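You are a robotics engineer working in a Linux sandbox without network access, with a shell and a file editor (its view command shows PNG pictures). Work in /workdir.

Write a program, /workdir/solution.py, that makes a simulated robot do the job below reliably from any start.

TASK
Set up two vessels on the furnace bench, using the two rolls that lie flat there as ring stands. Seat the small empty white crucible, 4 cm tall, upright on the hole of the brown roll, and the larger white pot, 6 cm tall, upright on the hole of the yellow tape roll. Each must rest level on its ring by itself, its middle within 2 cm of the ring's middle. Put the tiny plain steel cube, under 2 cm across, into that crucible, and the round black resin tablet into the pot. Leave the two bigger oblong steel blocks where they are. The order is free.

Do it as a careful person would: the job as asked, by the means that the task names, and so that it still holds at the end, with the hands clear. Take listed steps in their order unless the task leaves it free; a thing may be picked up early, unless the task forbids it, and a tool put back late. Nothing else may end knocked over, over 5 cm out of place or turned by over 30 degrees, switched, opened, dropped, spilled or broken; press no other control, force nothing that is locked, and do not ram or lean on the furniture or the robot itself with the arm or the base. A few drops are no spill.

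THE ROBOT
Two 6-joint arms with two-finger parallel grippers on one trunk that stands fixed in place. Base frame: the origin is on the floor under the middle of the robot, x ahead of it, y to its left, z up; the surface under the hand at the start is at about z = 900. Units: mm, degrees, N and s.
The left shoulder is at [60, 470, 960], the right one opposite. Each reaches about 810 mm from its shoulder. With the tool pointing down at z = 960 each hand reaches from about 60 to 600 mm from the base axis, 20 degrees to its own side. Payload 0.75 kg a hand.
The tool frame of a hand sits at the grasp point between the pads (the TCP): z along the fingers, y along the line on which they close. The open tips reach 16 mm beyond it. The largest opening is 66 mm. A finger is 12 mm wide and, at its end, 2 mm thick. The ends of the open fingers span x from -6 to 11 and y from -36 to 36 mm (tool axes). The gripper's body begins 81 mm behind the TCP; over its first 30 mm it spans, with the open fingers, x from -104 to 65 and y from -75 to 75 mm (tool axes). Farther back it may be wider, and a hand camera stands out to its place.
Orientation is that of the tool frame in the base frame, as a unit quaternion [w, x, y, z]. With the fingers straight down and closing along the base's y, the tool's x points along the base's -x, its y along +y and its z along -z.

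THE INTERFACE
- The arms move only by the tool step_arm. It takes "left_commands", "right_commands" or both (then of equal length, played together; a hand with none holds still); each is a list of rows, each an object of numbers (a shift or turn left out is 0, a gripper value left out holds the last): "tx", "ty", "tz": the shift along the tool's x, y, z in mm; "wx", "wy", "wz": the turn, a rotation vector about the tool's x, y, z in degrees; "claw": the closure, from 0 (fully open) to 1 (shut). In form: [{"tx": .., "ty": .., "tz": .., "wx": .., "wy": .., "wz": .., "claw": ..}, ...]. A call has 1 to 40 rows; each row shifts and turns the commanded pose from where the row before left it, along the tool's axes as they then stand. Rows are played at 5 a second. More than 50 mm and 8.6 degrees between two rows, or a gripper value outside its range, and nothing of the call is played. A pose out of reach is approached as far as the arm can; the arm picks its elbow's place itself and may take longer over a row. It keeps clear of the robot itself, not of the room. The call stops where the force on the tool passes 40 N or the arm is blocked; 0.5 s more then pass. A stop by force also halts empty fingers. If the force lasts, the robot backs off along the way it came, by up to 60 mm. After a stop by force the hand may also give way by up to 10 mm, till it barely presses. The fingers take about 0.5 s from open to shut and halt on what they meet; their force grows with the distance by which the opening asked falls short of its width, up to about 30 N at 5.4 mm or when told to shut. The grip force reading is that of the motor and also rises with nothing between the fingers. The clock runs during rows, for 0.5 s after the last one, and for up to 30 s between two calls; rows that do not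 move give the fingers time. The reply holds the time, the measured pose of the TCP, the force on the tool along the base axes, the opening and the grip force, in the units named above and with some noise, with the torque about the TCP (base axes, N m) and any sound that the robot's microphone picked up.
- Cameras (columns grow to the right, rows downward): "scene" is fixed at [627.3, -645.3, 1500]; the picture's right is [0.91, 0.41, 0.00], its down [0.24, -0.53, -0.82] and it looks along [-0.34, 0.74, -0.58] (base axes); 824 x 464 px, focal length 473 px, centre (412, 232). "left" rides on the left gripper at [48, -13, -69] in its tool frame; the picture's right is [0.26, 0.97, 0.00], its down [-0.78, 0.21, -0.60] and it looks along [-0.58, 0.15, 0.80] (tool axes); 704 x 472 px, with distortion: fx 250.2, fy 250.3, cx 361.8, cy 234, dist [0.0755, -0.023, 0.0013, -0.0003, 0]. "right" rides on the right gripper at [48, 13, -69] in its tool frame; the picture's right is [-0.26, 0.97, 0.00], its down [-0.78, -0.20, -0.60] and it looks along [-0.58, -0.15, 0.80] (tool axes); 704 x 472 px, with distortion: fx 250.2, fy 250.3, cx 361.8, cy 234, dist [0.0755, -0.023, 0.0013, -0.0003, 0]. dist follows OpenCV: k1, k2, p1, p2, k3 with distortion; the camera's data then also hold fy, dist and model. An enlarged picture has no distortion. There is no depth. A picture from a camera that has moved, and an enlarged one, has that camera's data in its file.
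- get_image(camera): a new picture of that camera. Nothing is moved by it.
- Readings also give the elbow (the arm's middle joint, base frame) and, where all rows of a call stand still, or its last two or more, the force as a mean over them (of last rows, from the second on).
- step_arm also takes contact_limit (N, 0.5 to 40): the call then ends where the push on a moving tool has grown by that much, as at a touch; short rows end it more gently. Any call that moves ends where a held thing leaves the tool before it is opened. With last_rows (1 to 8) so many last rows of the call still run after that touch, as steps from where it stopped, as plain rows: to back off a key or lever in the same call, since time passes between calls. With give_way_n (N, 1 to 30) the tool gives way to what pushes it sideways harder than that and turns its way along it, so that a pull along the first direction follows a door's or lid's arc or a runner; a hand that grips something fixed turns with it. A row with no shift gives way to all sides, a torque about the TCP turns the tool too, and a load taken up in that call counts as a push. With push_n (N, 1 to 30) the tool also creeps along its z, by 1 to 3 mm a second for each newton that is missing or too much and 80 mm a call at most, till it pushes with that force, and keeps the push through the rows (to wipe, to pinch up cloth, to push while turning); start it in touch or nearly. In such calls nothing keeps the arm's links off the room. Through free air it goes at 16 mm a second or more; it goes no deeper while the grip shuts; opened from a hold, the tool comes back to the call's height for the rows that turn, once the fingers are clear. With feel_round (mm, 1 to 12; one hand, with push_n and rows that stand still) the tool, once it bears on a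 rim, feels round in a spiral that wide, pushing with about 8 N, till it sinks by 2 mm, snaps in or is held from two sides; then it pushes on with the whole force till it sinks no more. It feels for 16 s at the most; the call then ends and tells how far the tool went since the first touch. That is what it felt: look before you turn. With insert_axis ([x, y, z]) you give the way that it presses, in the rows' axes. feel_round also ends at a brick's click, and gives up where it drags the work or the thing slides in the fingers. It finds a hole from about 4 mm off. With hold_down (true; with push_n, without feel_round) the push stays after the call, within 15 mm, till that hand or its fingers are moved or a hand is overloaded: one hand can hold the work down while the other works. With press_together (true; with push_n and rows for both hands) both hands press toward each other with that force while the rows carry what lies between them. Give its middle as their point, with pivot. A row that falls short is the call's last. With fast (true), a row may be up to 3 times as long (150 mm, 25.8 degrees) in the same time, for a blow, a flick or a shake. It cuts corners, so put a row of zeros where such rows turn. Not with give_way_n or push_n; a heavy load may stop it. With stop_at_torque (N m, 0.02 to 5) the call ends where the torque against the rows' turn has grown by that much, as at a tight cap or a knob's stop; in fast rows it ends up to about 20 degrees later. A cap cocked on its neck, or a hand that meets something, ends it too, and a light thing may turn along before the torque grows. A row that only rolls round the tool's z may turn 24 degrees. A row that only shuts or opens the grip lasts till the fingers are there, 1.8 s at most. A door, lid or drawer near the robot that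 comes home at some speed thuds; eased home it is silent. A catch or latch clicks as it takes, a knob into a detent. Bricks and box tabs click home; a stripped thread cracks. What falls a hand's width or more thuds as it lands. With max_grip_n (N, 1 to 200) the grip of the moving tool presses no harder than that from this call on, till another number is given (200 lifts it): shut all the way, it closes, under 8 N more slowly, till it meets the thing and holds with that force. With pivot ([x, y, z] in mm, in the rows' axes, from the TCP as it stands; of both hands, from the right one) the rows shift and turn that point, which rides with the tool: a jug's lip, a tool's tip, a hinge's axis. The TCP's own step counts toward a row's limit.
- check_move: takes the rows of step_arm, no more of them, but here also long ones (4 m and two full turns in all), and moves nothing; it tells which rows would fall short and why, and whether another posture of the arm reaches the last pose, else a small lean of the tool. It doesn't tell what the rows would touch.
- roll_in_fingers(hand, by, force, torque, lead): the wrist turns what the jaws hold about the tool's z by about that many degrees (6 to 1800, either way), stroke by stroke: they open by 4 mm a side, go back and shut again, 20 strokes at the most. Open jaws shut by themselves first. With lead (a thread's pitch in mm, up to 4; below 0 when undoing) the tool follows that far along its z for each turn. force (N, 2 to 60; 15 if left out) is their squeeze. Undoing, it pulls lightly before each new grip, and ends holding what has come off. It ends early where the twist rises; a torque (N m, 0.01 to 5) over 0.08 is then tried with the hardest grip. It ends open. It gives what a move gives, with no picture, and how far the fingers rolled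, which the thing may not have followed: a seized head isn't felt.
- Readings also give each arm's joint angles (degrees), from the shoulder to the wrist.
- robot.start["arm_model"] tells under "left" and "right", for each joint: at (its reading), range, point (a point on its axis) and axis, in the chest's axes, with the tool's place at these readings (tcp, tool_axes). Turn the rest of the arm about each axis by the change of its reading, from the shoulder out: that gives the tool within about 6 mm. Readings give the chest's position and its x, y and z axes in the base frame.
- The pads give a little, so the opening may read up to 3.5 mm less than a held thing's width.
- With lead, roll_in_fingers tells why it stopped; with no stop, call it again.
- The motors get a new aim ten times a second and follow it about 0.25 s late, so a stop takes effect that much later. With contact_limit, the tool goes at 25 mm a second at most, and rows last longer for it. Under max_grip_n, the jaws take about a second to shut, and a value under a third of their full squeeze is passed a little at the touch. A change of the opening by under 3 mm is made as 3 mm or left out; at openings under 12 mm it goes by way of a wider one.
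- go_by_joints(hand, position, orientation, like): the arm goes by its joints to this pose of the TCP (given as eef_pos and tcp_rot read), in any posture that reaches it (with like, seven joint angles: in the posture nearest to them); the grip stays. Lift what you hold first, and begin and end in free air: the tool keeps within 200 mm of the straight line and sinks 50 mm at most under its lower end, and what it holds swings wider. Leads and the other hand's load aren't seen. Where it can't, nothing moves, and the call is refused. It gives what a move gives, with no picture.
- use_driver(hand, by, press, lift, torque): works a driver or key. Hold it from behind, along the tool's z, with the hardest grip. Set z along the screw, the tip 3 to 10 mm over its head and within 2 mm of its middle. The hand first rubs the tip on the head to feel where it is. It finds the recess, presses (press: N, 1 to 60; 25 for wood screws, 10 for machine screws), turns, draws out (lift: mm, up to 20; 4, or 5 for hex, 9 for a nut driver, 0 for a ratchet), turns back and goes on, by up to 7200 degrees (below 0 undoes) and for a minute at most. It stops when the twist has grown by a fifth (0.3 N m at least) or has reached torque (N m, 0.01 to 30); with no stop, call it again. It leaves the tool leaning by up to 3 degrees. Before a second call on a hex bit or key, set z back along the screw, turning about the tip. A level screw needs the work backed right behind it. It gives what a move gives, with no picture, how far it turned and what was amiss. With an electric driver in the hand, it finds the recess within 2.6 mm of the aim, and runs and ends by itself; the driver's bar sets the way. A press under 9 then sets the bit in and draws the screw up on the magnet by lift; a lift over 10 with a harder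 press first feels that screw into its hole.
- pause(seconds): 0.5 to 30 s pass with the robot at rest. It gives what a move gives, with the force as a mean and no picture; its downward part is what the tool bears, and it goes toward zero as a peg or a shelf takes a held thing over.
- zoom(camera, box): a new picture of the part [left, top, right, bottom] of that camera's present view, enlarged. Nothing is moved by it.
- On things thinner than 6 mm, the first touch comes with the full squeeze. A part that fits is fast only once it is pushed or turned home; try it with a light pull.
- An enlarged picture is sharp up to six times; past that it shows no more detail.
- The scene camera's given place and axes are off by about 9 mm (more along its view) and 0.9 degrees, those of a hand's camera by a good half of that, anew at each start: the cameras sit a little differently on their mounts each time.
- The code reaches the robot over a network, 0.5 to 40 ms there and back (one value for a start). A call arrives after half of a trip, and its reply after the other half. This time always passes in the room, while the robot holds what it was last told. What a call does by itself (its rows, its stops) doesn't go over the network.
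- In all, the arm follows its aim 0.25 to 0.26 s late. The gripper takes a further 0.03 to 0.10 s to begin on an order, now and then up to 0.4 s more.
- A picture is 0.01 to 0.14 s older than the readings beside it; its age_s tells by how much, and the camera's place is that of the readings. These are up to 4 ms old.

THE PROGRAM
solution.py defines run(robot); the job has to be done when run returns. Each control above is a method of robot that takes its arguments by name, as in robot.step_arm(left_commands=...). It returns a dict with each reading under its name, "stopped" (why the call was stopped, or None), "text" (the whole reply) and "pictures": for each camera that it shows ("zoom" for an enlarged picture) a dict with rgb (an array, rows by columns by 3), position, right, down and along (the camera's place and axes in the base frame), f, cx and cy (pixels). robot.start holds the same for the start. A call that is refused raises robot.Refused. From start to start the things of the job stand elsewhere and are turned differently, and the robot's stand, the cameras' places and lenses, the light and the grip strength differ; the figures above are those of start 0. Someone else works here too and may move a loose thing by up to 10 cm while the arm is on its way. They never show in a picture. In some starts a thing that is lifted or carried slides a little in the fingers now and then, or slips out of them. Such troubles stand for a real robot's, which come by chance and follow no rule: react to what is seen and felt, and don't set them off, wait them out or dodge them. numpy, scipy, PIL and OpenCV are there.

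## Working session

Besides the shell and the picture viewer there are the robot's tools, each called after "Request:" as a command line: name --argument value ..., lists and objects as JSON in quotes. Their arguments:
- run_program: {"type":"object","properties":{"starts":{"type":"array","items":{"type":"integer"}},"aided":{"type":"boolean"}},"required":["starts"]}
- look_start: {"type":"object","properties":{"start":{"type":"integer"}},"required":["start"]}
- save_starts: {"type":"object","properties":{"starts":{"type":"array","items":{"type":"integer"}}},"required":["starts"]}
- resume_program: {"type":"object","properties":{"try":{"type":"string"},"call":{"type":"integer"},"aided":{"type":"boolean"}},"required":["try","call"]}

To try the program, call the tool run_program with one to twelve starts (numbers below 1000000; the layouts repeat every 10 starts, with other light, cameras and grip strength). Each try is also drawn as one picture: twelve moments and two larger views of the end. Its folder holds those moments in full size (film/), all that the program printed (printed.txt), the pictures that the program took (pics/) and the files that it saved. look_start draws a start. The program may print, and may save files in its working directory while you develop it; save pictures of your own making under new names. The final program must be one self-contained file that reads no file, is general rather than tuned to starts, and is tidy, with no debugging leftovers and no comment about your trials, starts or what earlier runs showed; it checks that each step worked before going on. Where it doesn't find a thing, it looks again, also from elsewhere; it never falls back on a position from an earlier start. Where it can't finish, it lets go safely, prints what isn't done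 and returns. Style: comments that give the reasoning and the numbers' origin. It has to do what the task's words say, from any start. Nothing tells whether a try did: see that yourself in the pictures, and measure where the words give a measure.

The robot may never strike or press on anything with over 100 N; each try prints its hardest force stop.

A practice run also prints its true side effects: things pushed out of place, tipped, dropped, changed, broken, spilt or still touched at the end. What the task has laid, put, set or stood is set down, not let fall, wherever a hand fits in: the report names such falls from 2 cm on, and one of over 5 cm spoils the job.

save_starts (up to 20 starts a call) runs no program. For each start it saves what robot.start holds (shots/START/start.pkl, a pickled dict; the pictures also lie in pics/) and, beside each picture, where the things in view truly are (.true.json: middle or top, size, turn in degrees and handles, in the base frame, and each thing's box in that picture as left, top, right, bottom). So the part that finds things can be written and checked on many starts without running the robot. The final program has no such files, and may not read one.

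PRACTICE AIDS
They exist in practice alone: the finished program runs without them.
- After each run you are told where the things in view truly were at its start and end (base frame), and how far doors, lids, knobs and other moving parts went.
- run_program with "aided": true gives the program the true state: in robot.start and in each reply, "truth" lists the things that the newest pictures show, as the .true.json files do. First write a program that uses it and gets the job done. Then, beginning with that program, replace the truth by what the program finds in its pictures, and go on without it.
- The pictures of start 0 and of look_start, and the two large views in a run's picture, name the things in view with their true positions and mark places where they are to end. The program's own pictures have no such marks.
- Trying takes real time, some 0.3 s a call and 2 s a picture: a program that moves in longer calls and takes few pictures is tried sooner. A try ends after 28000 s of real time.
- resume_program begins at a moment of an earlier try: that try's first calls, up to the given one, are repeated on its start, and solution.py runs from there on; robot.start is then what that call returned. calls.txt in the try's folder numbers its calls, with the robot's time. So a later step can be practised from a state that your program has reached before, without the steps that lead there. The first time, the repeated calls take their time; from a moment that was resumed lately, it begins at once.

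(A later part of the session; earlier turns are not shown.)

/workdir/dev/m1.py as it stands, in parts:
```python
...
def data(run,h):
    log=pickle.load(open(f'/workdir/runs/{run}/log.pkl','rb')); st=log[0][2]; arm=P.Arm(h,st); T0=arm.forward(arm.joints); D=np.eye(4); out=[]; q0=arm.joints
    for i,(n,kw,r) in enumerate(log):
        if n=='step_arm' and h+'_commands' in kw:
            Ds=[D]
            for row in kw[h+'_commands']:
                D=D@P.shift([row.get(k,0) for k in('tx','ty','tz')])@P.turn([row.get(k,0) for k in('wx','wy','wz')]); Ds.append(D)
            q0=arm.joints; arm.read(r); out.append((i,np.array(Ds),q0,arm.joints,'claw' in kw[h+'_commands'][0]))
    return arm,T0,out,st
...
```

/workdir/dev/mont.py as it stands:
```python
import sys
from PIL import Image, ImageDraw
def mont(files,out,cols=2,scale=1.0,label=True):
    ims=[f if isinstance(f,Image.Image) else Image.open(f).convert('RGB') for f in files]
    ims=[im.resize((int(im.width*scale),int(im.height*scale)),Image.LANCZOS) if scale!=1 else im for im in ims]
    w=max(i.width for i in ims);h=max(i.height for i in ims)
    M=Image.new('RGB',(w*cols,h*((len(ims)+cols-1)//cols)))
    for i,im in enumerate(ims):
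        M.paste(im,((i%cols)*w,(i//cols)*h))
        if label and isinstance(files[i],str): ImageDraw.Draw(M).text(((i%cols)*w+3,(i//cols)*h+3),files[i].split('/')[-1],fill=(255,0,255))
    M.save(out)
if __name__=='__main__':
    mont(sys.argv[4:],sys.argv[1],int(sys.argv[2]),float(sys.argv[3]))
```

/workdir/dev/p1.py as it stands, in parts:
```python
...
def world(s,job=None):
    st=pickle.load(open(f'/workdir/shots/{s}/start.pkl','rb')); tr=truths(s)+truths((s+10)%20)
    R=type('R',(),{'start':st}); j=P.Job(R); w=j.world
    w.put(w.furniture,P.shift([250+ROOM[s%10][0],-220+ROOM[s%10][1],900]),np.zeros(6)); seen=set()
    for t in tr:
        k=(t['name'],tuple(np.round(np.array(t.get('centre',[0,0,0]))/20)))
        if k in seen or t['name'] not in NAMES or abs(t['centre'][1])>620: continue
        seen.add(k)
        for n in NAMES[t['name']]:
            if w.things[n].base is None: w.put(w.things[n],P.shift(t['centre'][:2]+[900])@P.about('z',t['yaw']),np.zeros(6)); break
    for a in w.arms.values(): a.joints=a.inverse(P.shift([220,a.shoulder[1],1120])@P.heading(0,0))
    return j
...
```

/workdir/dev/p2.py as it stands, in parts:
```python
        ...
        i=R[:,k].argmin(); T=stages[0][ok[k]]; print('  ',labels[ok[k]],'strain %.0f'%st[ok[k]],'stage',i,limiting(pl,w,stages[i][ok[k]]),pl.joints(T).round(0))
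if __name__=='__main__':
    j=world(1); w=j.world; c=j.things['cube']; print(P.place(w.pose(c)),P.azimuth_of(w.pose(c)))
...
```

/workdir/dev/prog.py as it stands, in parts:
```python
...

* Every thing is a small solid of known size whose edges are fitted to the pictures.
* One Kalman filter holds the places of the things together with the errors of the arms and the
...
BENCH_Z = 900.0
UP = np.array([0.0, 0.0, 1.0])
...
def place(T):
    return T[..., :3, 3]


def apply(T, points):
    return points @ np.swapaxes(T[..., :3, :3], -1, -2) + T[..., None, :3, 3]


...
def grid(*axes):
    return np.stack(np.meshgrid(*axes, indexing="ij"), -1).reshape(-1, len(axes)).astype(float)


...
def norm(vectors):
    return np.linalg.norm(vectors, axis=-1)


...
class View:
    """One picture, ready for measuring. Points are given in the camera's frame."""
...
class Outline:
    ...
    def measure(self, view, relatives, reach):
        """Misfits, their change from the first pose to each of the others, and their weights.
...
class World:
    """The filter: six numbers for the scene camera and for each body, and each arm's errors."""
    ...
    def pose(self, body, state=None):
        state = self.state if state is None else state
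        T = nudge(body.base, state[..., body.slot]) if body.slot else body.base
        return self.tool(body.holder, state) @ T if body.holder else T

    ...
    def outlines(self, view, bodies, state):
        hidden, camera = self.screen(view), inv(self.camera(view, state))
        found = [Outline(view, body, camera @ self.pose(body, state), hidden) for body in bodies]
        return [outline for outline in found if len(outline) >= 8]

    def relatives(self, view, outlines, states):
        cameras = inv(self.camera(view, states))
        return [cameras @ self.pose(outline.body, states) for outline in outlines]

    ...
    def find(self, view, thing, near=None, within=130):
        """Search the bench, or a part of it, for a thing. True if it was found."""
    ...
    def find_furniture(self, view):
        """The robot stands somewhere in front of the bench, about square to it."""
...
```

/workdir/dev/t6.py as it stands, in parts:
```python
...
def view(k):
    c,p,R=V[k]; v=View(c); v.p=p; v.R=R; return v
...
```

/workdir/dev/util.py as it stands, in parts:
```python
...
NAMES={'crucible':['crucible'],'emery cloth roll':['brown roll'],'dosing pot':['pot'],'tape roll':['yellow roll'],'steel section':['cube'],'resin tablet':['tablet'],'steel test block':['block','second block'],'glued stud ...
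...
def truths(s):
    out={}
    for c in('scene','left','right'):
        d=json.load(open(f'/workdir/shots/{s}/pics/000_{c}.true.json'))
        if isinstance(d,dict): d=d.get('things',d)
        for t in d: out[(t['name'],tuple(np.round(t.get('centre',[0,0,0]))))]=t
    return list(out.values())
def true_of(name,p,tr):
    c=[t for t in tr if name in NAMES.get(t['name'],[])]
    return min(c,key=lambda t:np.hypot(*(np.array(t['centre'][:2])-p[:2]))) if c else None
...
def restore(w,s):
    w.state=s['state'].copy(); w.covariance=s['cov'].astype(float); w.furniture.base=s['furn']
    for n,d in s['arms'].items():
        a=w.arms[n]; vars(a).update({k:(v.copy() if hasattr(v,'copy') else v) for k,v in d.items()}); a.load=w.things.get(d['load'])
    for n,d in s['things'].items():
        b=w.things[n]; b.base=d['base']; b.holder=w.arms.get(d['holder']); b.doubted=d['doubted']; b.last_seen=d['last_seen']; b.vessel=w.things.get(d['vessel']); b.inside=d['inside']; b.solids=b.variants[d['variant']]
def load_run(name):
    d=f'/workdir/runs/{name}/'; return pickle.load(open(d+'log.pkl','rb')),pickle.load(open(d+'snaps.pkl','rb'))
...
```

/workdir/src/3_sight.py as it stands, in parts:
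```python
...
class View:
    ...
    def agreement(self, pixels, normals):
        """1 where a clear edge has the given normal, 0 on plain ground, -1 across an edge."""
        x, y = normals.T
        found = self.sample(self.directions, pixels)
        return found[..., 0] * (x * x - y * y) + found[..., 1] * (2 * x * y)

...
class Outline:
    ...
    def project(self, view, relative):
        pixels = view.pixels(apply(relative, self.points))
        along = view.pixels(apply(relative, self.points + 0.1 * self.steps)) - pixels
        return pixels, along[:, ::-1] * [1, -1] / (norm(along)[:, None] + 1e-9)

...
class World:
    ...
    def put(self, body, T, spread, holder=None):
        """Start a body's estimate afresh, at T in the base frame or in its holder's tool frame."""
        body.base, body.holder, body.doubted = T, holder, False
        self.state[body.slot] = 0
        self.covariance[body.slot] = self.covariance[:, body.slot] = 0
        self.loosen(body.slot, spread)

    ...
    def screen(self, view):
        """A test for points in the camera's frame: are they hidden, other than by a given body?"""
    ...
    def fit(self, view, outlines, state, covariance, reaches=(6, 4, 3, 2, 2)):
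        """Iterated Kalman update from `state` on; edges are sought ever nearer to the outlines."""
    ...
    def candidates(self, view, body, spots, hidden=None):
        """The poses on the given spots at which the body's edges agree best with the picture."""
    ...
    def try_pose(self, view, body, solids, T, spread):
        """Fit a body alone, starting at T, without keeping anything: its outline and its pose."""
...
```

View /workdir/runs/013_start8/film.png

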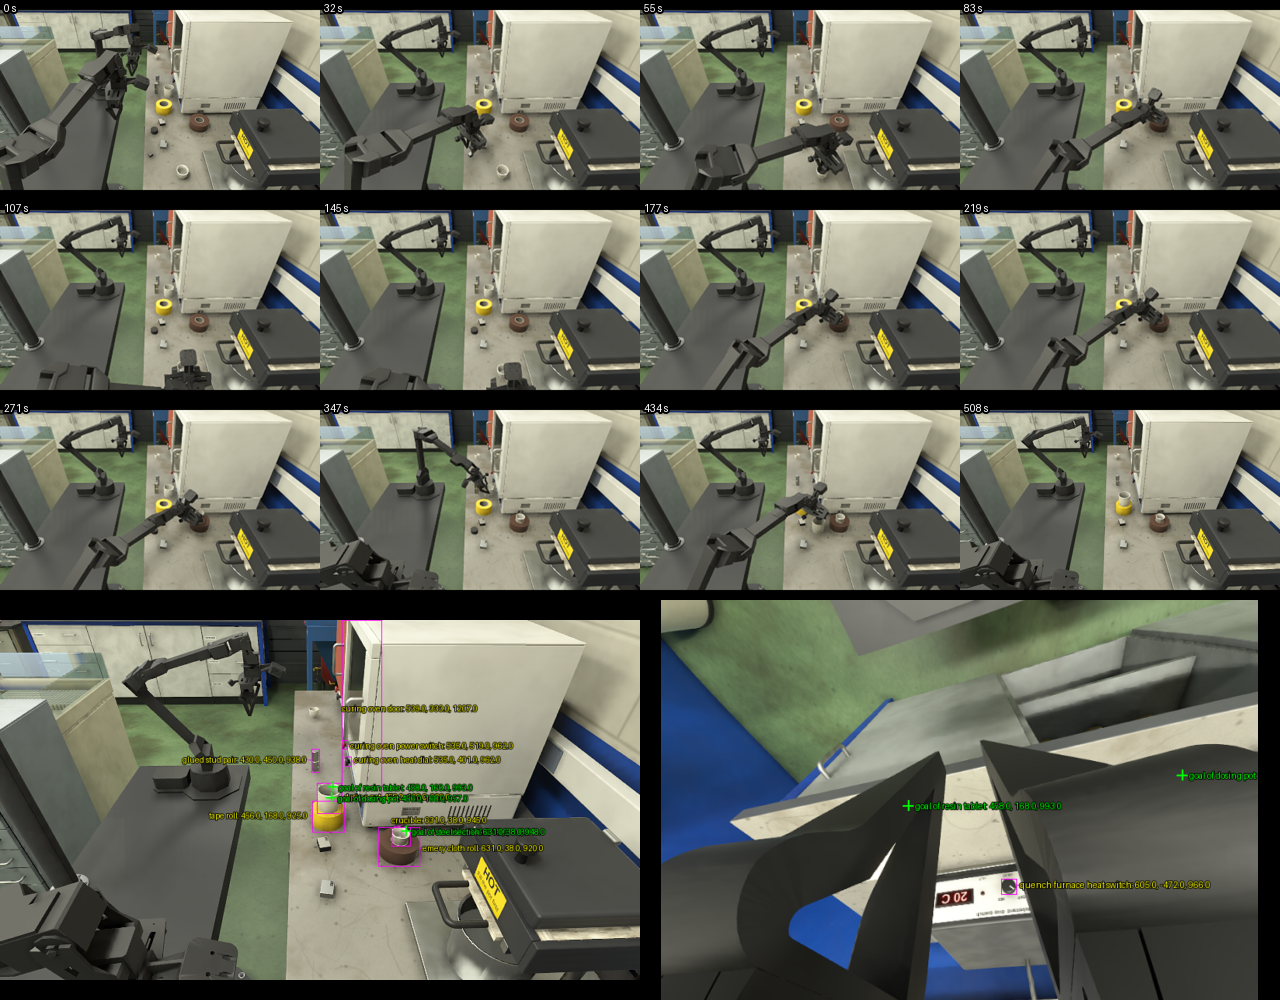

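```bash
cd /workdir/dev; export OMP_NUM_THREADS=1 OPENBLAS_NUM_THREADS=1; cat > e1.py <<'EOF'
# errors of the estimates against the truth through a run; prints only changes
from util import *
import prog as P, sys
from prog import *
for name in sys.argv[1:]:
    log,snaps=load_run(name); w=World(log[0][2]); last={}; tl=[]; print('==',name)
    for e in log:
        for t in e[2].get('truth',[]) or []:
            key=t['name']
            if len(NAMES.get(key,[]))>1:
                old=[k for k in last if k[0]==key and np.hypot(*(np.array(last[k]['centre'][:2])-t['centre'][:2]))<45]
                last[old[0] if old else (key,len(last))]=t
            else: last[(key,0)]=t
        tl.append(list(last.values()))
    prev={}
    for k,cam,pre,post,shown in snaps:
        restore(w,post); out=[]
        for n,b in w.things.items():
            if b.holder or b.inside: continue
            if b.base is None: s=None
            else:
                p=apply(w.pose(b),(b.height/2*UP)[None])[0]; t=true_of(n,p,tl[k])
                if t is None or n not in shown: continue
                s=(p-t['centre'])[:2]
            o=prev.get(n,'x')
            if (s is None)!=(o is None) or isinstance(o,str) or (s is not None and norm(s-o)>3.5):
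                out.append('%s %s'%(n,'LOST' if s is None else s.round().astype(int).tolist())); prev[n]=s
        if out: print(k,cam[0],'; '.join(out))
EOF
python3 e1.py 013_start8
```

```text
== 013_start8
0 s yellow roll [-13, -20]; brown roll [-18, -13]; pot [-17, -31]; crucible [-10, -3]; tablet [-10, -12]; block [-12, -15]; second block [-11, -8]; stud LOST; second stud LOST; cube [-8, -7]
1 s pot [-19, -28]
2 l yellow roll [-11, -15]; brown roll [-14, -10]; pot [-11, -17]
2 r second block [-8, -6]
6 r crucible [-7, -2]
41 r brown roll [-12, -7]
42 s tablet [-8, -8]; block [-9, -9]
66 r brown roll [-10, -3]
72 r second block [-6, -2]
75 r pot [-10, -11]
85 r brown roll LOST
86 s yellow roll [-10, -10]; brown roll [-12, -5]
90 s second block [-9, -6]
92 r crucible [-8, -7]
96 r pot [-12, -14]
147 s crucible [-13, -8]
199 r yellow roll [-12, -15]
218 r pot LOST
249 s pot [-14, -19]
253 l stud [-2, -57]
264 l stud LOST
284 l tablet [-14, -17]; block [-12, -16]; stud [85, -340]
300 l stud [80, -343]
306 l pot [-11, -15]
310 r block [-12, -2]
316 r pot [-11, -7]; block [-11, -8]; stud LOST
319 r tablet [-11, -7]
391 l yellow roll [-11, -11]
```

```bash
cd /workdir/runs; grep -v "EDGES\|held \[" 013_start8/trace.txt | awk '$1>=52 && $1<=92' | cut -c1-165
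```

```text
52 LOOK right 250 brown 0.75/201; crucib 0.84/164 | new [] | dtool [-4.8 -2.4 6.3 0.7 1.3 -0.2]
52  true crucible [616.0, 30.0, 986.0] tilt 2 z [964.0, 1007.0] est [607.1 25. 984.8] lean 2.3
53 MOVE right 5 to [610. 26.7 987.2] az 45 t 61 miss [1.5 0.7 -1.6 -0.3 0. -0.1] q [41. 5. 24. -6.] F 31 
54 MOVE right 1 to [610. 26.7 987.2] az 45 t 61 miss [0.4 -0.8 -7.7 -0.4 0.1 -0.3] q [43. 5. 22. -6.] F 40 
55 MOVE right 2 to [610. 26.7 987.2] az 45 t 61 miss [-0.5 -0.6 -2.5 -0.6 0.2 -0.] q [42. 5. 23. -7.] F 9 
56 MOVE right 1 to [610. 26.7 987.2] az 45 t 61 miss [-0.3 0.5 -0.4 0.2 0.2 -0.] q [42. 6. 23. -7.] F 6 
57 LOOK right 250 brown 0.79/280; crucib 0.76/164 | new [] | dtool [-1.8 -0.4 -0.6 0.2 -0.2 -0.1]
57  true crucible [624.0, 36.0, 967.0] tilt 4 z [945.0, 989.0] est [613.4 31.3 965.7] lean 2.2
58 MOVE right 1 to [611.1 27.9 987.3] az 45 t 59 miss [-0.5 -1.3 4.4 0.3 -0.4 0.2] q [37. 6. 29. -7.] F 36 
59 MOVE right 1 to [611.1 27.9 987.3] az 45 t 59 miss [0.5 -0. 1.2 0.1 -0.3 0.2] q [35. 6. 29. -6.] F 37 
60 LOOK right 250 brown 0.79/281; crucib 0.78/165 | new [] | dtool [-0.2 -0.3 0.1 0.1 0.1 -0.]
60  true crucible [627.0, 36.0, 969.0] tilt 2 z [948.0, 990.0] est [616.4 31.9 967.9] lean 0.4
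61 MOVE right 4 to [614.3 31.2 970.2] az 45 t 58 miss [2.3 3.4 2.4 0.2 -0.4 0.1] q [30. 5. 30. -6.] F 20 
62 MOVE right 1 to [614.3 31.2 970.2] az 45 t 58 miss [2.6 2.6 -2.5 0.6 -0.1 0.2] q [32. 6. 29. -6.] F 11 stopped in row 2 (right hand): the force on the tool passed
62 ## the right arm stopped: stopped in row 2 (right hand): the force on the tool passed its limit at 40 N (the readings are from after the stop); the commanded pose
63 LOOK right 250 brown 0.73/318; crucib 0.82/106 | new [] | dtool [-0.2 -0.7 -0.3 0.1 -0.2 -0.1]
63  true crucible [631.0, 41.0, 948.0] tilt 1 z [927.0, 969.0] est [621.7 37.1 947.7] lean 0.6
64 MOVE right 7 to [616.5 32.7 996.9] az 45 t 59 miss [-1.3 -0.2 -4.5 -0.7 -0. -0.] q [27. 4. 34. -5.] F 37 
65 MOVE right 1 to [608.4 25.7 996.4] az 45 t 60 miss [ 1.1 2.6 -12.8 -0.7 1. 0.2] q [36. 5. 29. -6.] F 35 stopped in row 2 (right hand): the force on the tool passe
65 ## the right arm stopped: stopped in row 2 (right hand): the force on the tool passed its limit at 40 N (the readings are from after the stop); the commanded pose
66 LOOK right 250 brown 0.68/263; crucib 0.81/164 | new [] | dtool [0.2 0.2 3.4 0.3 0. -0.1]
66  true crucible [624.0, 36.0, 964.0] tilt 1 z [944.0, 985.0] est [614.4 32.4 966.5] lean 1.1
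67 MOVE right 7 to [609.5 28.3 1016.3] az 45 t 58 miss [ 1.3 1.1 -15.5 -0.7 0.6 -0.] q [29. 5. 36. -5.] F 36 
68 MOVE right 1 to [608.6 25.9 997.] az 45 t 59 miss [ 1.5 2.6 -14.2 -0.8 0.6 0.1] q [37. 5. 29. -6.] F 22 stopped in row 2 (right hand): the force on the tool passe
68 ## the right arm stopped: stopped in row 2 (right hand): the force on the tool passed its limit at 40 N (the readings are from after the stop); the commanded pose
69 LOOK right 250 brown 0.77/259; crucib 0.80/165 | new [] | dtool [-0.5 -0.3 -2.5 -0. 0.1 -0.1]
69  true crucible [624.0, 35.0, 961.0] tilt 1 z [940.0, 982.0] est [614.7 31.5 959.9] lean 0.9
70 MOVE right 7 to [609.6 27.4 1009.8] az 45 t 58 miss [0.3 1.1 -3.8 -0.5 0.3 -0.] q [29. 4. 36. -5.] F 36 
71 MOVE right 19 to [494. -249.4 958.5] az 90 t 59 miss [3.8 2. 5.6 -0.1 -1.4 0.4] q [ 95. 65. 68. -113.] F 16 
72 LOOK right 250 crucib 0.82/164; tablet 0.42/19; second 0.70/76 | new [] | dtool [-0.4 -0.4 0.3 0.1 -0.5 0.1]
72  true crucible [504.0, -240.0, 945.0] tilt 3 z [923.0, 966.0] est [499. -241.8 944.5] lean 2.3
73 MOVE right 4 to [494.4 -246.3 948.4] az 90 t 58 miss [3. 0.1 1.1 -0.1 -0.7 -0.4] q [ 96. 65. 66. -113.] F 6 
74 MOVE right 1 to [494.4 -246.3 948.4] az 90 t 58 miss [-0.5 0.4 -0.3 0. 0.2 0.1] q [ 96. 64. 67. -112.] F 3 
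75 LOOK right 250 pot 0.82/11; crucib 0.55/280; second 0.60/35 | new [] | dtool [-0.5 -0. 0. -0.1 -0.1 -0.]
75  true crucible [500.0, -238.0, 928.0] tilt 0 z [908.0, 949.0] est [494. -239.9 927.8] lean 0.3
76 MOVE right 1 to [494.5 -246.4 946.4] az 90 t 58 miss [-0.8 -1.4 -1.7 -0.2 0.3 0.1] q [ 96. 64. 67. -113.] F 5 
77 MOVE right 1 to [494.5 -246.4 946.4] az 90 t 58 miss [0.8 -0.1 -1.2 -0.2 0. -0.1] q [ 96. 64. 67. -112.] F 7 
78 MOVE right 1 to [494.5 -246.4 946.4] az 90 t 58 miss [-0.8 0.1 -0.1 0.3 0. 0.4] q [ 96. 65. 67. -113.] F 8 
79 LOOK right 250 pot 0.82/11; crucib 0.54/274; second 0.63/30 | new [] | dtool [-0.4 0.1 0.1 -0. -0. -0.]
79  true crucible [500.0, -238.0, 927.0] tilt 0 z [906.0, 947.0] est [494. -239.9 926.1] lean 0.1
80 MOVE right 6 to [494.6 -246.4 931.4] az 90 t 58 miss [3. 1.8 8.1 0.9 -0.5 -0.3] q [ 96. 66. 66. -115.] F 12 
82 LOOK right 250 pot 0.50/10; crucib 0.53/272; second 0.79/24 | new [] | dtool [-0.3 0.4 0.4 -0.2 0. -0.]
82  true crucible [505.0, -236.0, 920.0] tilt 0 z [900.0, 940.0] est [499. -236.9 920.5] lean 1.0
83 CLAW right 59.2 -> 58.7 0.0
84 MOVE right 10 to [497.5 -282.2 963.5] az 90 t 59 miss [-0.4 1.4 -0.6 -0. 0.2 0.2] q [ 95. 63. 71. -113.] F 9 
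85 LOOK right 250 brown 0.24/71?; yellow 0.33/60?; block 0.38/26; pot 0.48/44; crucib 0.52/214; second 0.50/56 | new [] | dtool [-2.5 -0.6 -0.1 0. -0.1 0.]
85  true crucible [505.0, -236.0, 920.0] tilt 0 z [900.0, 940.0] est [496.4 -240.1 920.9] lean 1.8
86 LOOK scene 1729 yellow 0.62/262; tablet 0.67/52; block 0.80/128; second 0.68/130 | new ['brown roll'] | dtool 
86 ## right hand: the crucible to the brown roll
87 CLAW right 66.0 -> 65.8 0.0
88 MOVE right 32 to [475.4 -198.6 965.5] az -64 t 58 miss [-0.8 0.2 -4.1 0.6 1.4 -0.4] q [57. -52. 103. 116.] F 7 
89 LOOK right 250 crucib 0.41/198? | new [] | dtool [0.1 -0.3 0.8 0.3 -0.4 -0.2]
90 LOOK scene 1160 brown 0.81/213; crucib 0.83/196; second 0.94/17 | new [] | dtool 
91 MOVE right 4 to [483.8 -211.8 954.2] az -64 t 58 miss [-1.1 0.6 -0.8 0.2 0.4 -0.2] q [59. -53. 100. 116.] F 2 
92 LOOK right 250 crucib 0.38/226 | new ['crucible'] | dtool [-0.2 -0.3 -0.1 0.1 0. -0.1]
92  true crucible [505.0, -236.0, 920.0] tilt 0 z [900.0, 940.0] est [497.3 -242.9 919.9] lean 0.0
92 ## a thing has moved
```

```bash
cd /workdir/dev; export OMP_NUM_THREADS=1 OPENBLAS_NUM_THREADS=1; python3 e1.py 013_start0 013_start1 013_start2 013_start3 013_start4 013_start5 013_start6 013_start9 | sed 's/ roll//g; s/second /2/g' | cut -c1-220
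```

```text
== 013_start0
0 s yellow [-1, 7]; brown LOST; pot [0, 8]; crucible [0, 7]; tablet [1, 7]; block [0, 7]; 2block [1, 5]; stud [7, 111]; 2stud [-2, 10]; cube [2, 5]
3 l brown [-1, 7]
3 r yellow [0, 2]; brown [0, 3]; crucible [1, 2]; tablet [1, 2]; block [1, 2]; 2block [1, 1]; cube [3, 1]
104 l pot [0, 4]
129 s tablet LOST
134 s 2stud [0, 5]
== 013_start1
0 s yellow [13, 11]; brown [9, 9]; pot [15, 11]; crucible [4, 12]; tablet [10, 12]; block [8, 11]; 2block [9, 11]; stud LOST; 2stud LOST; cube LOST
1 s cube [14, 193]
3 s stud [22, 11]; 2stud [21, 11]
3 l pot [6, 2]; stud [10, 2]; 2stud [9, 2]
3 r yellow [2, 2]; brown [0, 1]; crucible [-4, 2]; tablet [1, 2]; block [-1, 2]; 2block [0, 2]
56 l pot [0, 0]
== 013_start2
0 s yellow [-7, 9]; brown [-6, 8]; pot [-8, 8]; crucible [-5, 8]; tablet [-7, 8]; block [-6, 8]; 2block [-7, 8]; stud [-10, 11]; 2stud LOST; cube LOST
1 s cube [-4, 7]
35 r stud [-7, 7]
39 r yellow [-6, 6]
71 l brown [-4, 5]; 2block [-5, 5]
76 l tablet [-5, 4]
81 l block [-5, 4]
89 l pot [-6, 4]
== 013_start3
0 s yellow [-2, -3]; brown [-1, -2]; pot LOST; crucible [1, -4]; tablet [0, -5]; block [0, -6]; 2block [-2, -6]; stud LOST; 2stud LOST; cube LOST
1 s cube [2, -3]
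3 s pot [-7, -4]; stud [-8, -5]; 2stud [-10, -6]
3 l yellow [0, 2]; brown [1, 4]; crucible [3, 1]; tablet [2, 1]; block [2, 0]; 2block [1, 1]; stud [-4, 1]; 2stud [-6, 1]
3 r cube [5, 3]
18 s cube LOST
23 r pot [-2, 1]
== 013_start4
0 s yellow [3, -3]; brown [2, -3]; pot [3, -3]; crucible [1, -3]; tablet [2, -2]; block [2, -4]; 2block [3, -2]; stud LOST; 2stud LOST; cube LOST
1 s cube [2, -5]
3 s stud [3, -3]; 2stud [3, -3]
3 l pot [-1, 2]; stud [-1, 2]; 2stud [-1, 2]
3 r yellow [0, 1]; brown [1, 1]; block [1, 0]; 2block [0, 1]
7 r cube [-1, -1]
27 r crucible [-2, 2]; tablet [-2, 2]
== 013_start5
0 s yellow [3, 15]; brown LOST; pot [3, 15]; crucible [0, 12]; tablet [1, 14]; block [1, 12]; 2block [2, 14]; stud LOST; 2stud LOST; cube [0, 13]
2 s stud [4, 16]; 2stud [4, 16]
2 l brown [2, 11]
2 r yellow [2, 9]; brown [0, 8]; pot [3, 9]; crucible [-1, 7]; tablet [0, 9]; block [0, 8]; 2block [1, 8]; cube [-1, 8]
6 r stud [4, 11]; 2stud [4, 11]
21 s cube [2, 5]
33 r brown [4, 6]
35 r crucible [2, 5]
91 l block [3, 5]
109 l tablet [3, 6]
143 s stud [3, 8]
== 013_start6
0 s yellow [7, 4]; brown [7, 2]; pot LOST; crucible LOST; tablet [6, 2]; block [5, 3]; 2block [6, 3]; stud LOST; 2stud LOST; cube LOST
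1 s crucible [4, 2]; cube [6, 1]
3 s pot [9, 3]; stud [11, 3]
3 l pot [5, 1]
7 r brown [3, 0]; cube [2, -1]
8 r tablet [2, 1]
21 r crucible [1, 0]; block [2, 0]
71 l yellow [3, 0]
94 l 2block [3, 0]
== 013_start9
0 s yellow [-6, 20]; brown [-6, 19]; pot [-5, 20]; crucible LOST; tablet [0, 13]; block [-6, 20]; 2block [-8, 19]; stud [-3, 22]; 2stud LOST; cube LOST
1 s crucible [-10, 19]; cube [-8, 19]
3 l pot [-6, 10]; stud [-5, 11]; 2stud [-5, 11]
3 r yellow [-7, 12]; crucible [-11, 11]; block [-8, 12]; 2block [-9, 12]
7 r brown [-7, 10]; cube [-7, 10]
29 r crucible [-7, 9]
60 l pot LOST
65 l pot [-6, 9]
68 l yellow [-7, 9]; stud [-7, 8]
80 l block [-7, 9]
105 r tablet [-6, 8]; 2block [-6, 8]
```

```bash
cd /workdir/runs; python3 /workdir/dev/mont.py /tmp/m.png 2 1.1 013_start8/o000_scene.jpg 013_start8/o002_scene.jpg 013_start8/o002_left.jpg 013_start1/o001_scene.jpg; head -9 013_start8/trace.txt | cut -c1-200
```

```text
0 LOOK scene 470 | new ['yellow roll', 'brown roll', 'pot', 'crucible', 'tablet', 'block', 'second block', 'cube'] | dtool 
0  EDGES crucible 0.092 faint 0.011 empty
1 LOOK scene 1245 yellow 0.49/228; brown 0.48/314; pot 0.87/23; tablet 0.67/84; block 0.77/93; second 0.68/110; cube 0.78/64 | new [] | dtool 
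2 LOOK scene 1593 yellow 0.48/290; brown 0.18/101; pot 0.51/224 | new [] | dtool 
2 LOOK left 250 pot 0.32/101; yellow 0.77/142; brown 0.72/57; tablet 0.85/20; cube 0.53/19 | new ['pot'] | dtool [-12.3 -15.4 -4. -3.4 3.3 -1.2]
2 LOOK right 250 crucib 0.29/68; brown 0.70/82; second 0.48/52; cube 0.48/29 | new [] | dtool [-4.2 -3.7 -5.6 -2.5 0.7 1.]
2 ## right hand: the cube to the crucible
3 MOVE left 11 to [220. 469.9 1120.] az 0 t 0 miss [-3. -0.1 -1.5 -0.8 -0.8 -0.] q [111. 4. 107. 1.] F 11 
4 CLAW right 40.0 -> 40.0 0.0
```

View /tmp/m.png

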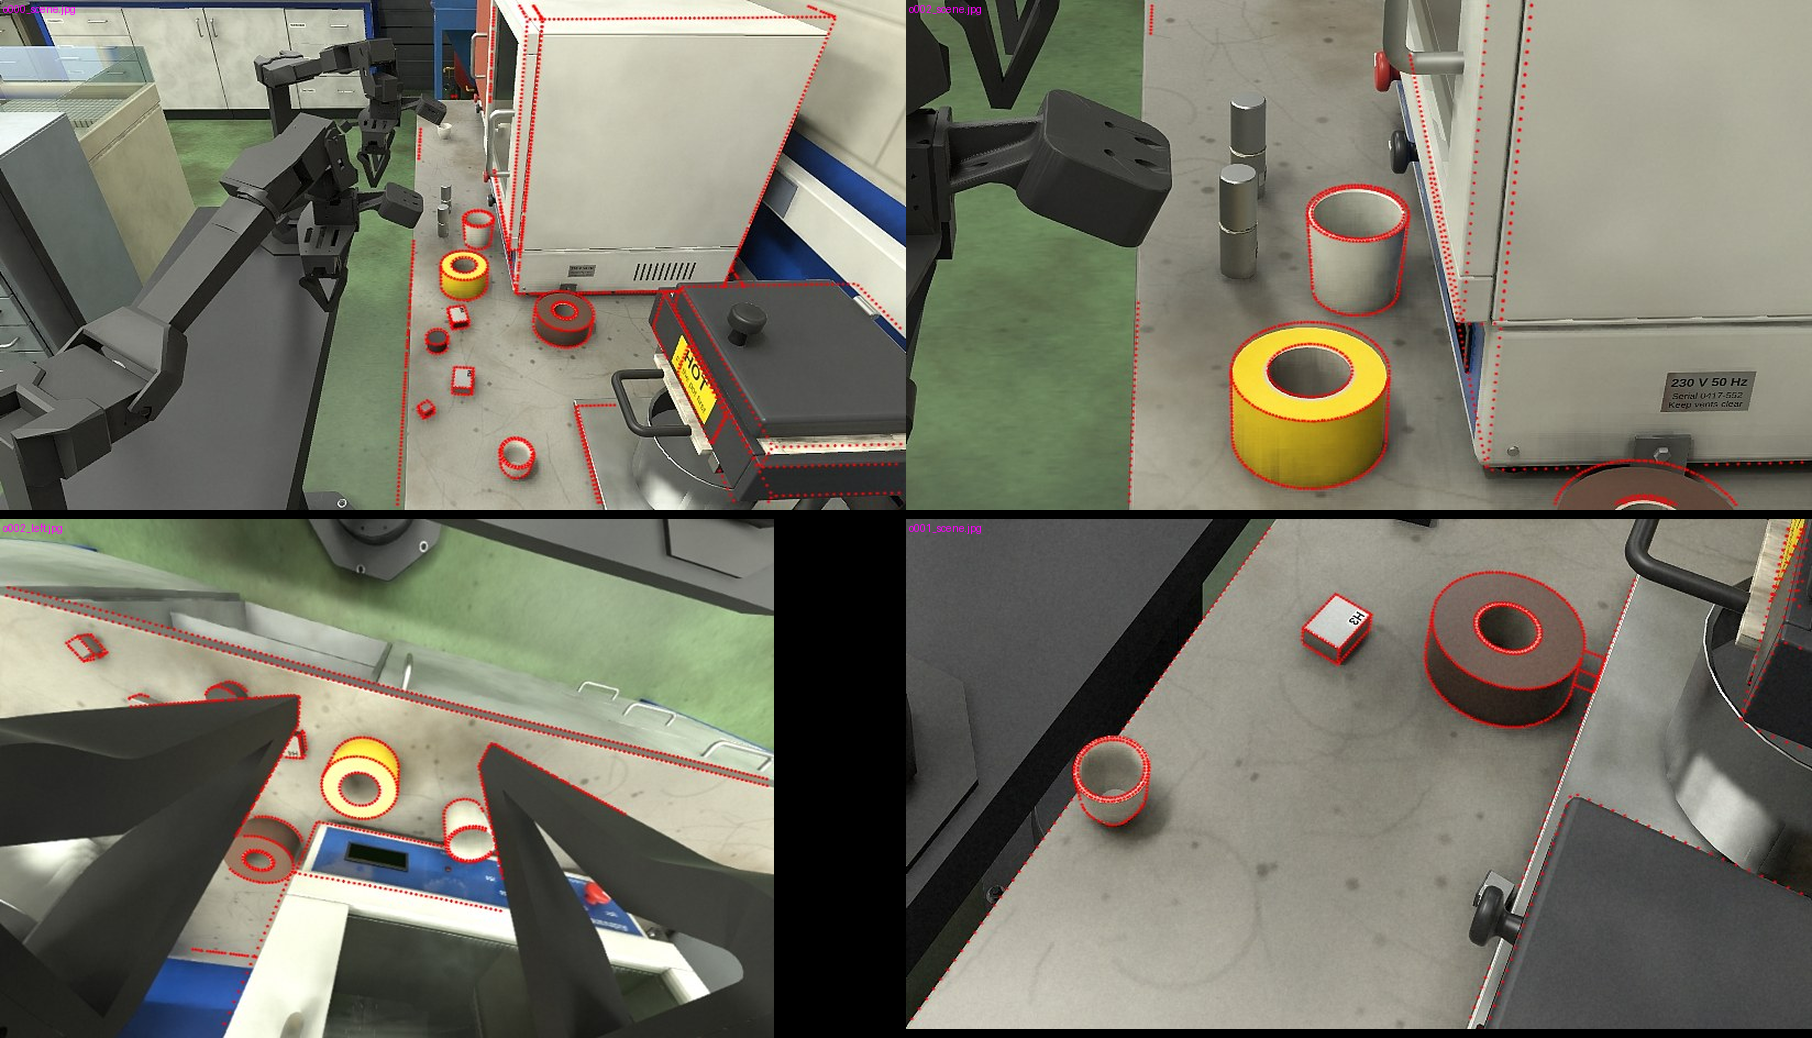

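```bash
cd /workdir/dev; export OMP_NUM_THREADS=1 OPENBLAS_NUM_THREADS=1; cat > f1.py <<'EOF'
from util import *
import prog as P, sys, glob, os
from prog import *
def starts():
    for s in range(20): yield str(s),pickle.load(open(f'/workdir/shots/{s}/start.pkl','rb')),truths(s)
    for d in sorted(glob.glob('/workdir/runs/01[03]_start*')):
        f=f'/tmp/st_{os.path.basename(d)}.pkl'
        if not os.path.exists(f): pickle.dump(pickle.load(open(d+'/log.pkl','rb'))[0][2],open(f,'wb'))
        yield os.path.basename(d),pickle.load(open(f,'rb')),truths(int(d.split('start')[1])%10)
def resid(w,tr):
    A=[];B=[]
    for n,b in w.things.items():
        if b.base is not None:
            p=place(w.pose(b)); t=true_of(n,p,tr)
            if t and norm(p[:2]-t['centre'][:2])<45: A.append(p[:2]);B.append(t['centre'][:2])
    A=np.array(A)@[1,1j];B=np.array(B)@[1,1j]; A0=A-A.mean();B0=B-B.mean(); z=(A0*B0.conj()).sum()/(abs(B0)**2).sum()
    return len(A),abs(z)-1,np.degrees(np.angle(z)),np.sqrt((abs(A0-B0*z/abs(z))**2).mean())
if __name__=='__main__':
  for name,st,tr in list(starts())[int(sys.argv[1])::2]:
    t0=time.time(); w=World(st); v=View('scene',st['pictures']['scene']); ok=w.find_furniture(v)
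    o=w.outlines(v,[w.furniture],w.state)[0]; T=w.relatives(v,[o],np.array([w.state,w.state]))[0]; o.measure(v,T,2); t1=time.time()
    for b in w.things.values(): w.find(v,b)
    print(name,ok,'sup %.2f'%o.support,'cam',w.state[:6].round(1).tolist(),'n %d scale %.3f yaw %.1f rms %.1f'%resid(w,tr),'%.1fs'%(t1-t0),flush=True)
EOF
python3 f1.py 0 > /tmp/a.txt & python3 f1.py 1 > /tmp/b.txt; wait; cat /tmp/a.txt /tmp/b.txt
```

```text
0 True sup 0.75 cam [0.3, -2.1, 1.1, 0.3, -0.3, 0.0] n 8 scale 0.007 yaw 0.2 rms 1.6 1.7s
2 True sup 0.75 cam [0.4, -0.1, 4.9, -0.5, -0.2, -0.0] n 8 scale 0.007 yaw 0.4 rms 1.6 1.8s
4 True sup 0.82 cam [0.5, 0.0, -4.0, 0.0, -0.1, -0.0] n 7 scale 0.001 yaw -0.2 rms 0.5 2.0s
6 True sup 0.84 cam [-0.1, -0.1, 7.1, 0.1, -0.4, 0.0] n 5 scale 0.004 yaw -0.4 rms 0.5 1.9s
8 True sup 0.65 cam [0.9, -0.7, 7.9, 0.2, 0.1, 0.1] n 8 scale -0.042 yaw 0.5 rms 7.8 2.0s
10 True sup 0.80 cam [0.5, -0.4, 0.5, -0.2, -0.6, 0.0] n 9 scale 0.006 yaw 0.3 rms 1.3 2.0s
12 True sup 0.83 cam [-0.2, 0.7, 9.7, 0.0, -0.2, 0.0] n 4 scale 0.000 yaw 1.0 rms 0.3 2.0s
14 True sup 0.84 cam [-0.5, 0.5, 4.3, 0.2, -0.1, -0.0] n 7 scale 0.000 yaw 0.2 rms 0.6 2.1s
16 True sup 0.84 cam [0.2, 0.3, -5.4, -0.3, -0.1, -0.0] n 8 scale -0.000 yaw -0.5 rms 0.7 2.0s
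18 True sup 0.81 cam [0.0, 0.8, 7.3, -0.3, 0.0, -0.0] n 7 scale 0.005 yaw 0.2 rms 1.1 2.1s
010_start7 True sup 0.78 cam [0.1, 0.2, 7.2, 0.0, -0.2, 0.0] n 6 scale 0.000 yaw 0.5 rms 0.7 1.8s
013_start0 True sup 0.75 cam [0.3, -2.1, 1.1, 0.3, -0.3, 0.0] n 8 scale 0.007 yaw 0.2 rms 1.6 1.7s
013_start2 True sup 0.75 cam [0.4, -0.1, 4.9, -0.5, -0.2, -0.0] n 8 scale 0.007 yaw 0.4 rms 1.6 1.9s
013_start4 True sup 0.82 cam [0.5, 0.0, -3.9, 0.0, -0.1, -0.0] n 7 scale 0.001 yaw -0.2 rms 0.5 2.0s
013_start6 True sup 0.84 cam [-0.1, -0.1, 7.1, 0.1, -0.4, 0.0] n 5 scale 0.004 yaw -0.4 rms 0.5 1.9s
013_start9 True sup 0.79 cam [0.0, -0.1, 12.7, 0.1, 0.4, -0.1] n 7 scale 0.006 yaw -0.0 rms 3.5 2.0sTraceback (most recent call last):
  File "/workdir/dev/f1.py", line 19, in <module>
    for name,st,tr in list(starts())[int(sys.argv[1])::2]:
                      ~~~~^^^^^^^^^^
  File "/workdir/dev/f1.py", line 9, in starts
    yield os.path.basename(d),pickle.load(open(f,'rb')),truths(int(d.split('start')[1])%10)
                              ~~~~~~~~~~~^^^^^^^^^^^^^^
_pickle.UnpicklingError: invalid load key, '\x00'.
```

```bash
cd /workdir/dev; export OMP_NUM_THREADS=1 OPENBLAS_NUM_THREADS=1; rm -f /tmp/st_*; sed -i "s#    for d in sorted(glob.glob('/workdir/runs/01\[03\]_start\*')):#    for d in []:#" f1.py; cat > f2.py <<'EOF'
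from f1 import *
for name,st,tr in list(starts())[int(sys.argv[1])::2]:
    w=World(st); view=View('scene',st['pictures']['scene'])
    spots = grid(np.arange(150, 480, 5), np.arange(-520, 200, 5), [BENCH_Z])
    spread = np.array([30, 30, 0.3, 0.05, 0.05, 2]); out=[]
    for T in w.candidates(view, w.furniture, spots, w.screen(view)):
        o,T2=w.try_pose(view, w.furniture, w.furniture.solids, T, spread); out.append('%.2f (%d %d)'%(o.support,*place(T2)[:2]))
    print(name,out,flush=True)
EOF
python3 f2.py 0 > /tmp/a.txt & python3 f2.py 1 > /tmp/b.txt; wait; cat /tmp/a.txt /tmp/b.txt
```

```text
0 ['0.80 (250 -214)', '0.67 (254 -246)', '0.64 (252 -263)', '0.44 (256 -202)', '0.54 (247 -232)']
2 ['0.76 (345 -260)', '0.67 (346 -265)', '0.68 (343 -242)', '0.47 (347 -280)', '0.50 (325 -243)']
4 ['0.81 (307 -273)', '0.70 (308 -261)', '0.66 (292 -263)', '0.70 (301 -301)', '0.64 (300 -318)']
6 ['0.84 (353 -268)', '0.76 (351 -286)', '0.73 (347 -316)', '0.82 (354 -264)', '0.61 (349 -198)']
8 ['0.62 (330 -293)', '0.64 (330 -273)', '0.65 (335 -301)', '0.63 (336 -311)', '0.72 (342 -275)']
10 ['0.80 (249 -222)', '0.58 (246 -207)', '0.56 (249 -242)', '0.56 (243 -236)', '0.56 (248 -193)']
12 ['0.83 (361 -272)', '0.75 (359 -283)', '0.61 (359 -209)', '0.68 (360 -293)', '0.61 (357 -221)']
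14 ['0.84 (296 -264)', '0.66 (292 -290)', '0.81 (297 -262)', '0.58 (296 -220)', '0.64 (295 -238)']
16 ['0.81 (367 -275)', '0.73 (369 -279)', '0.75 (369 -269)', '0.54 (369 -303)', '0.65 (358 -269)']
18 ['0.82 (356 -266)', '0.76 (349 -281)', '0.76 (362 -253)', '0.62 (348 -297)', '0.46 (359 -186)']
1 ['0.88 (258 -209)', '0.87 (259 -205)', '0.61 (257 -228)', '0.61 (260 -186)', '0.70 (257 -262)']
3 ['0.76 (304 -278)', '0.69 (303 -297)', '0.76 (304 -275)', '0.56 (303 -256)', '0.66 (297 -327)']
5 ['0.83 (252 -207)', '0.74 (253 -266)', '0.77 (253 -199)', '0.70 (251 -236)', '0.61 (266 -232)']
7 ['0.78 (286 -70)', '0.66 (282 -85)', '0.57 (281 -48)', '0.51 (289 -139)', '0.56 (278 -34)']
9 ['0.73 (295 -251)', '0.66 (298 -282)', '0.59 (302 -249)', '0.77 (290 -247)', '0.54 (286 -263)']
11 ['0.80 (257 -226)', '0.73 (258 -209)', '0.71 (257 -235)', '0.59 (270 -228)', '0.73 (250 -219)']
13 ['0.80 (312 -263)', '0.66 (314 -229)', '0.71 (319 -270)', '0.68 (312 -277)', '0.61 (315 -299)']
15 ['0.82 (251 -237)', '0.72 (265 -249)', '0.82 (251 -235)', '0.73 (253 -277)', '0.53 (258 -166)']
17 ['0.74 (311 -61)', '0.70 (312 -64)', '0.52 (310 -39)', '0.49 (320 -52)', '0.55 (308 -4)']
19 ['0.71 (310 -287)', '0.71 (310 -279)', '0.60 (312 -220)', '0.64 (312 -301)', '0.58 (312 -233)']
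```

```bash
cd /workdir/dev; export OMP_NUM_THREADS=1 OPENBLAS_NUM_THREADS=1; cat > f3.py <<'EOF'
from f1 import *
import copy
def align(self, view, outlines, seed=0, N=2000, keep=100, rounds=7):
    values, vectors = np.linalg.eigh(self.covariance)
    ways = (vectors * np.sqrt(np.maximum(values, 0))).T
    outlines = [copy.copy(outline) for outline in outlines]
    every = 1 + sum(map(len, outlines)) // 300
    for outline in outlines:
        outline.points, outline.steps = outline.points[::every], outline.steps[::every]
    def pixels(states):
        return np.concatenate([view.pixels(apply(T, outline.points)) for outline, T in
                               zip(outlines, self.relatives(view, outlines, states))], -2)
    normals = np.concatenate([outline.project(view, T)[1] for outline, T in
                              zip(outlines, self.relatives(view, outlines, self.state))])
    base=pixels(self.state)
    move=(pixels(self.state + ways / 100) - base)*100
    flow = (move * normals).sum(-1)
    mix, spreads = np.linalg.svd(flow / np.sqrt(len(normals)), full_matrices=False)[:2]
    k=max(1,(spreads>0.5).sum()); ways=mix[:,:k].T@ways; spreads=spreads[:k]
    rng=np.random.default_rng(seed); trials=rng.normal(size=(N,k))*1.2
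    for step in np.geomspace(max(spreads[0]/4,1),0.4,rounds):
        scores=view.agreement(pixels(self.state+trials@ways),normals).mean(-1)-0.002*norm(trials)**2
        best=trials[np.argsort(-scores)[:keep]]
        trials=np.repeat(best,N//keep,0)+rng.normal(size=(N,k))*np.minimum(step/spreads,0.5)*(np.arange(N)%(N//keep)>0)[:,None]
    return self.state+best[0]@ways,scores.max(),spreads
if __name__=='__main__':
 for name,st,tr in list(starts())[int(sys.argv[1])::2]:
    w=World(st); view=View('scene',st['pictures']['scene'])
    spots = grid(np.arange(150, 480, 5), np.arange(-520, 200, 5), [BENCH_Z])
    spread = np.array([30, 30, 0.3, 0.05, 0.05, 2]); out=[]
    C=w.candidates(view, w.furniture, spots, w.screen(view))
    for i,T in enumerate(C[:4]):
        w.put(w.furniture,T,spread); o=w.outlines(view,[w.furniture],w.state); t0=time.time()
        s,sc,sp=align(w,view,o,i); t1=time.time(); o=w.outlines(view,[w.furniture],s); s2=w.fit(view,o,s,w.covariance,(3,2,2))[0]
        out.append('%.2f/%.2f z%.0f %.1f %.1f'%(sc,o[0].support,*s2[2:5]))
    print(name,out,'%.1f'%(t1-t0),sp.round() if name=='0' else '',flush=True)
EOF
python3 f3.py 0 > /tmp/a.txt & python3 f3.py 1 > /tmp/b.txt; wait; cat /tmp/a.txt /tmp/b.txt
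```

```text
0 ['0.72/0.86 z3 -0.0 -0.3', '0.72/0.79 z1 0.2 -0.4', '0.73/0.79 z1 0.2 -0.4', '0.75/0.87 z0 0.2 -0.3'] 0.2 [21. 15.  5.  3.  1.  1.]
2 ['0.67/0.82 z4 -0.4 -0.3', '0.65/0.66 z1 -0.1 -0.2', '0.64/0.74 z7 -0.7 -0.2', '0.65/0.65 z1 -0.2 -0.2'] 0.2 
4 ['0.76/0.83 z-4 -0.1 -0.4', '0.76/0.81 z-5 0.0 -0.4', '0.73/0.79 z-7 0.1 -0.4', '0.76/0.84 z-6 0.0 -0.4'] 0.2 
6 ['0.76/0.83 z6 -0.1 -0.4', '0.75/0.82 z4 0.1 -0.5', '0.73/0.83 z4 0.0 -0.4', '0.73/0.88 z4 0.2 -0.4'] 0.2 
8 ['0.75/0.77 z8 0.4 -0.2', '0.74/0.87 z16 1.0 -0.5', '0.70/0.72 z9 0.3 -0.3', '0.72/0.75 z9 0.2 -0.4'] 0.2 
10 ['0.71/0.83 z-1 -0.1 -0.7', '0.75/0.85 z-1 -0.2 -0.6', '0.71/0.74 z-2 -0.2 -0.7', '0.73/0.69 z-0 -0.2 -0.7'] 0.2 
12 ['0.75/0.78 z8 0.0 -0.4', '0.75/0.74 z2 -0.2 -0.3', '0.68/0.71 z7 0.0 -0.2', '0.73/0.78 z2 -0.3 -0.1'] 0.2 
14 ['0.79/0.68 z5 0.2 -0.3', '0.80/0.79 z2 -0.0 -0.3', '0.79/0.66 z5 0.2 -0.3', '0.75/0.73 z-0 0.1 0.1'] 0.2 
16 ['0.74/0.80 z-4 -0.3 0.1', '0.75/0.79 z-5 -0.3 -0.1', '0.77/0.80 z-8 -0.3 -0.2', '0.74/0.86 z-10 -0.2 -0.2'] 0.2 
18 ['0.68/0.82 z9 -0.5 0.1', '0.67/0.86 z4 0.0 0.0', '0.68/0.80 z7 -0.3 0.0', '0.69/0.85 z6 -0.1 -0.1'] 0.2 
1 ['0.80/0.84 z-1 0.2 -0.2', '0.79/0.88 z2 0.1 -0.1', '0.76/0.83 z-2 0.3 -0.2', '0.79/0.90 z-2 0.4 -0.1'] 0.2 
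3 ['0.68/0.66 z-0 0.5 -0.4', '0.68/0.76 z2 -0.0 -0.3', '0.68/0.89 z5 0.4 0.1', '0.69/0.82 z4 0.4 0.0'] 0.2 
5 ['0.77/0.82 z2 0.2 0.0', '0.76/0.85 z3 0.0 0.1', '0.77/0.81 z5 -0.4 0.2', '0.77/0.90 z3 0.2 -0.1'] 0.2 
7 ['0.71/0.90 z2 0.1 -0.2', '0.69/0.73 z4 0.1 -0.2', '0.68/0.74 z7 0.1 -0.1', '0.70/0.89 z3 -0.2 -0.1'] 0.2 
9 ['0.70/0.86 z5 0.1 0.3', '0.72/0.87 z6 0.2 0.4', '0.71/0.88 z6 0.2 0.4', '0.68/0.75 z5 0.1 0.5'] 0.2 
11 ['0.76/0.79 z-3 -0.1 0.5', '0.75/0.80 z-3 -0.1 0.5', '0.75/0.84 z-3 -0.2 0.4', '0.73/0.80 z-4 -0.3 0.4'] 0.2 
13 ['0.69/0.81 z-2 -0.6 0.1', '0.65/0.80 z-4 -0.2 0.1', '0.68/0.80 z-3 -0.3 0.0', '0.67/0.84 z-3 -0.6 0.2'] 0.2 
15 ['0.74/0.83 z6 0.1 0.2', '0.73/0.69 z3 0.2 0.2', '0.75/0.78 z5 0.2 0.4', '0.72/0.84 z2 0.3 0.6'] 0.3 
17 ['0.62/0.68 z6 0.2 -0.1', '0.61/0.82 z3 0.2 -0.2', '0.60/0.72 z6 0.1 -0.2', '0.60/0.81 z6 -0.1 0.0'] 0.2 
19 ['0.67/0.69 z2 0.3 -0.1', '0.67/0.66 z1 0.7 -0.1', '0.68/0.58 z3 0.4 -0.0', '0.67/0.84 z1 0.1 -0.2'] 0.2 
```

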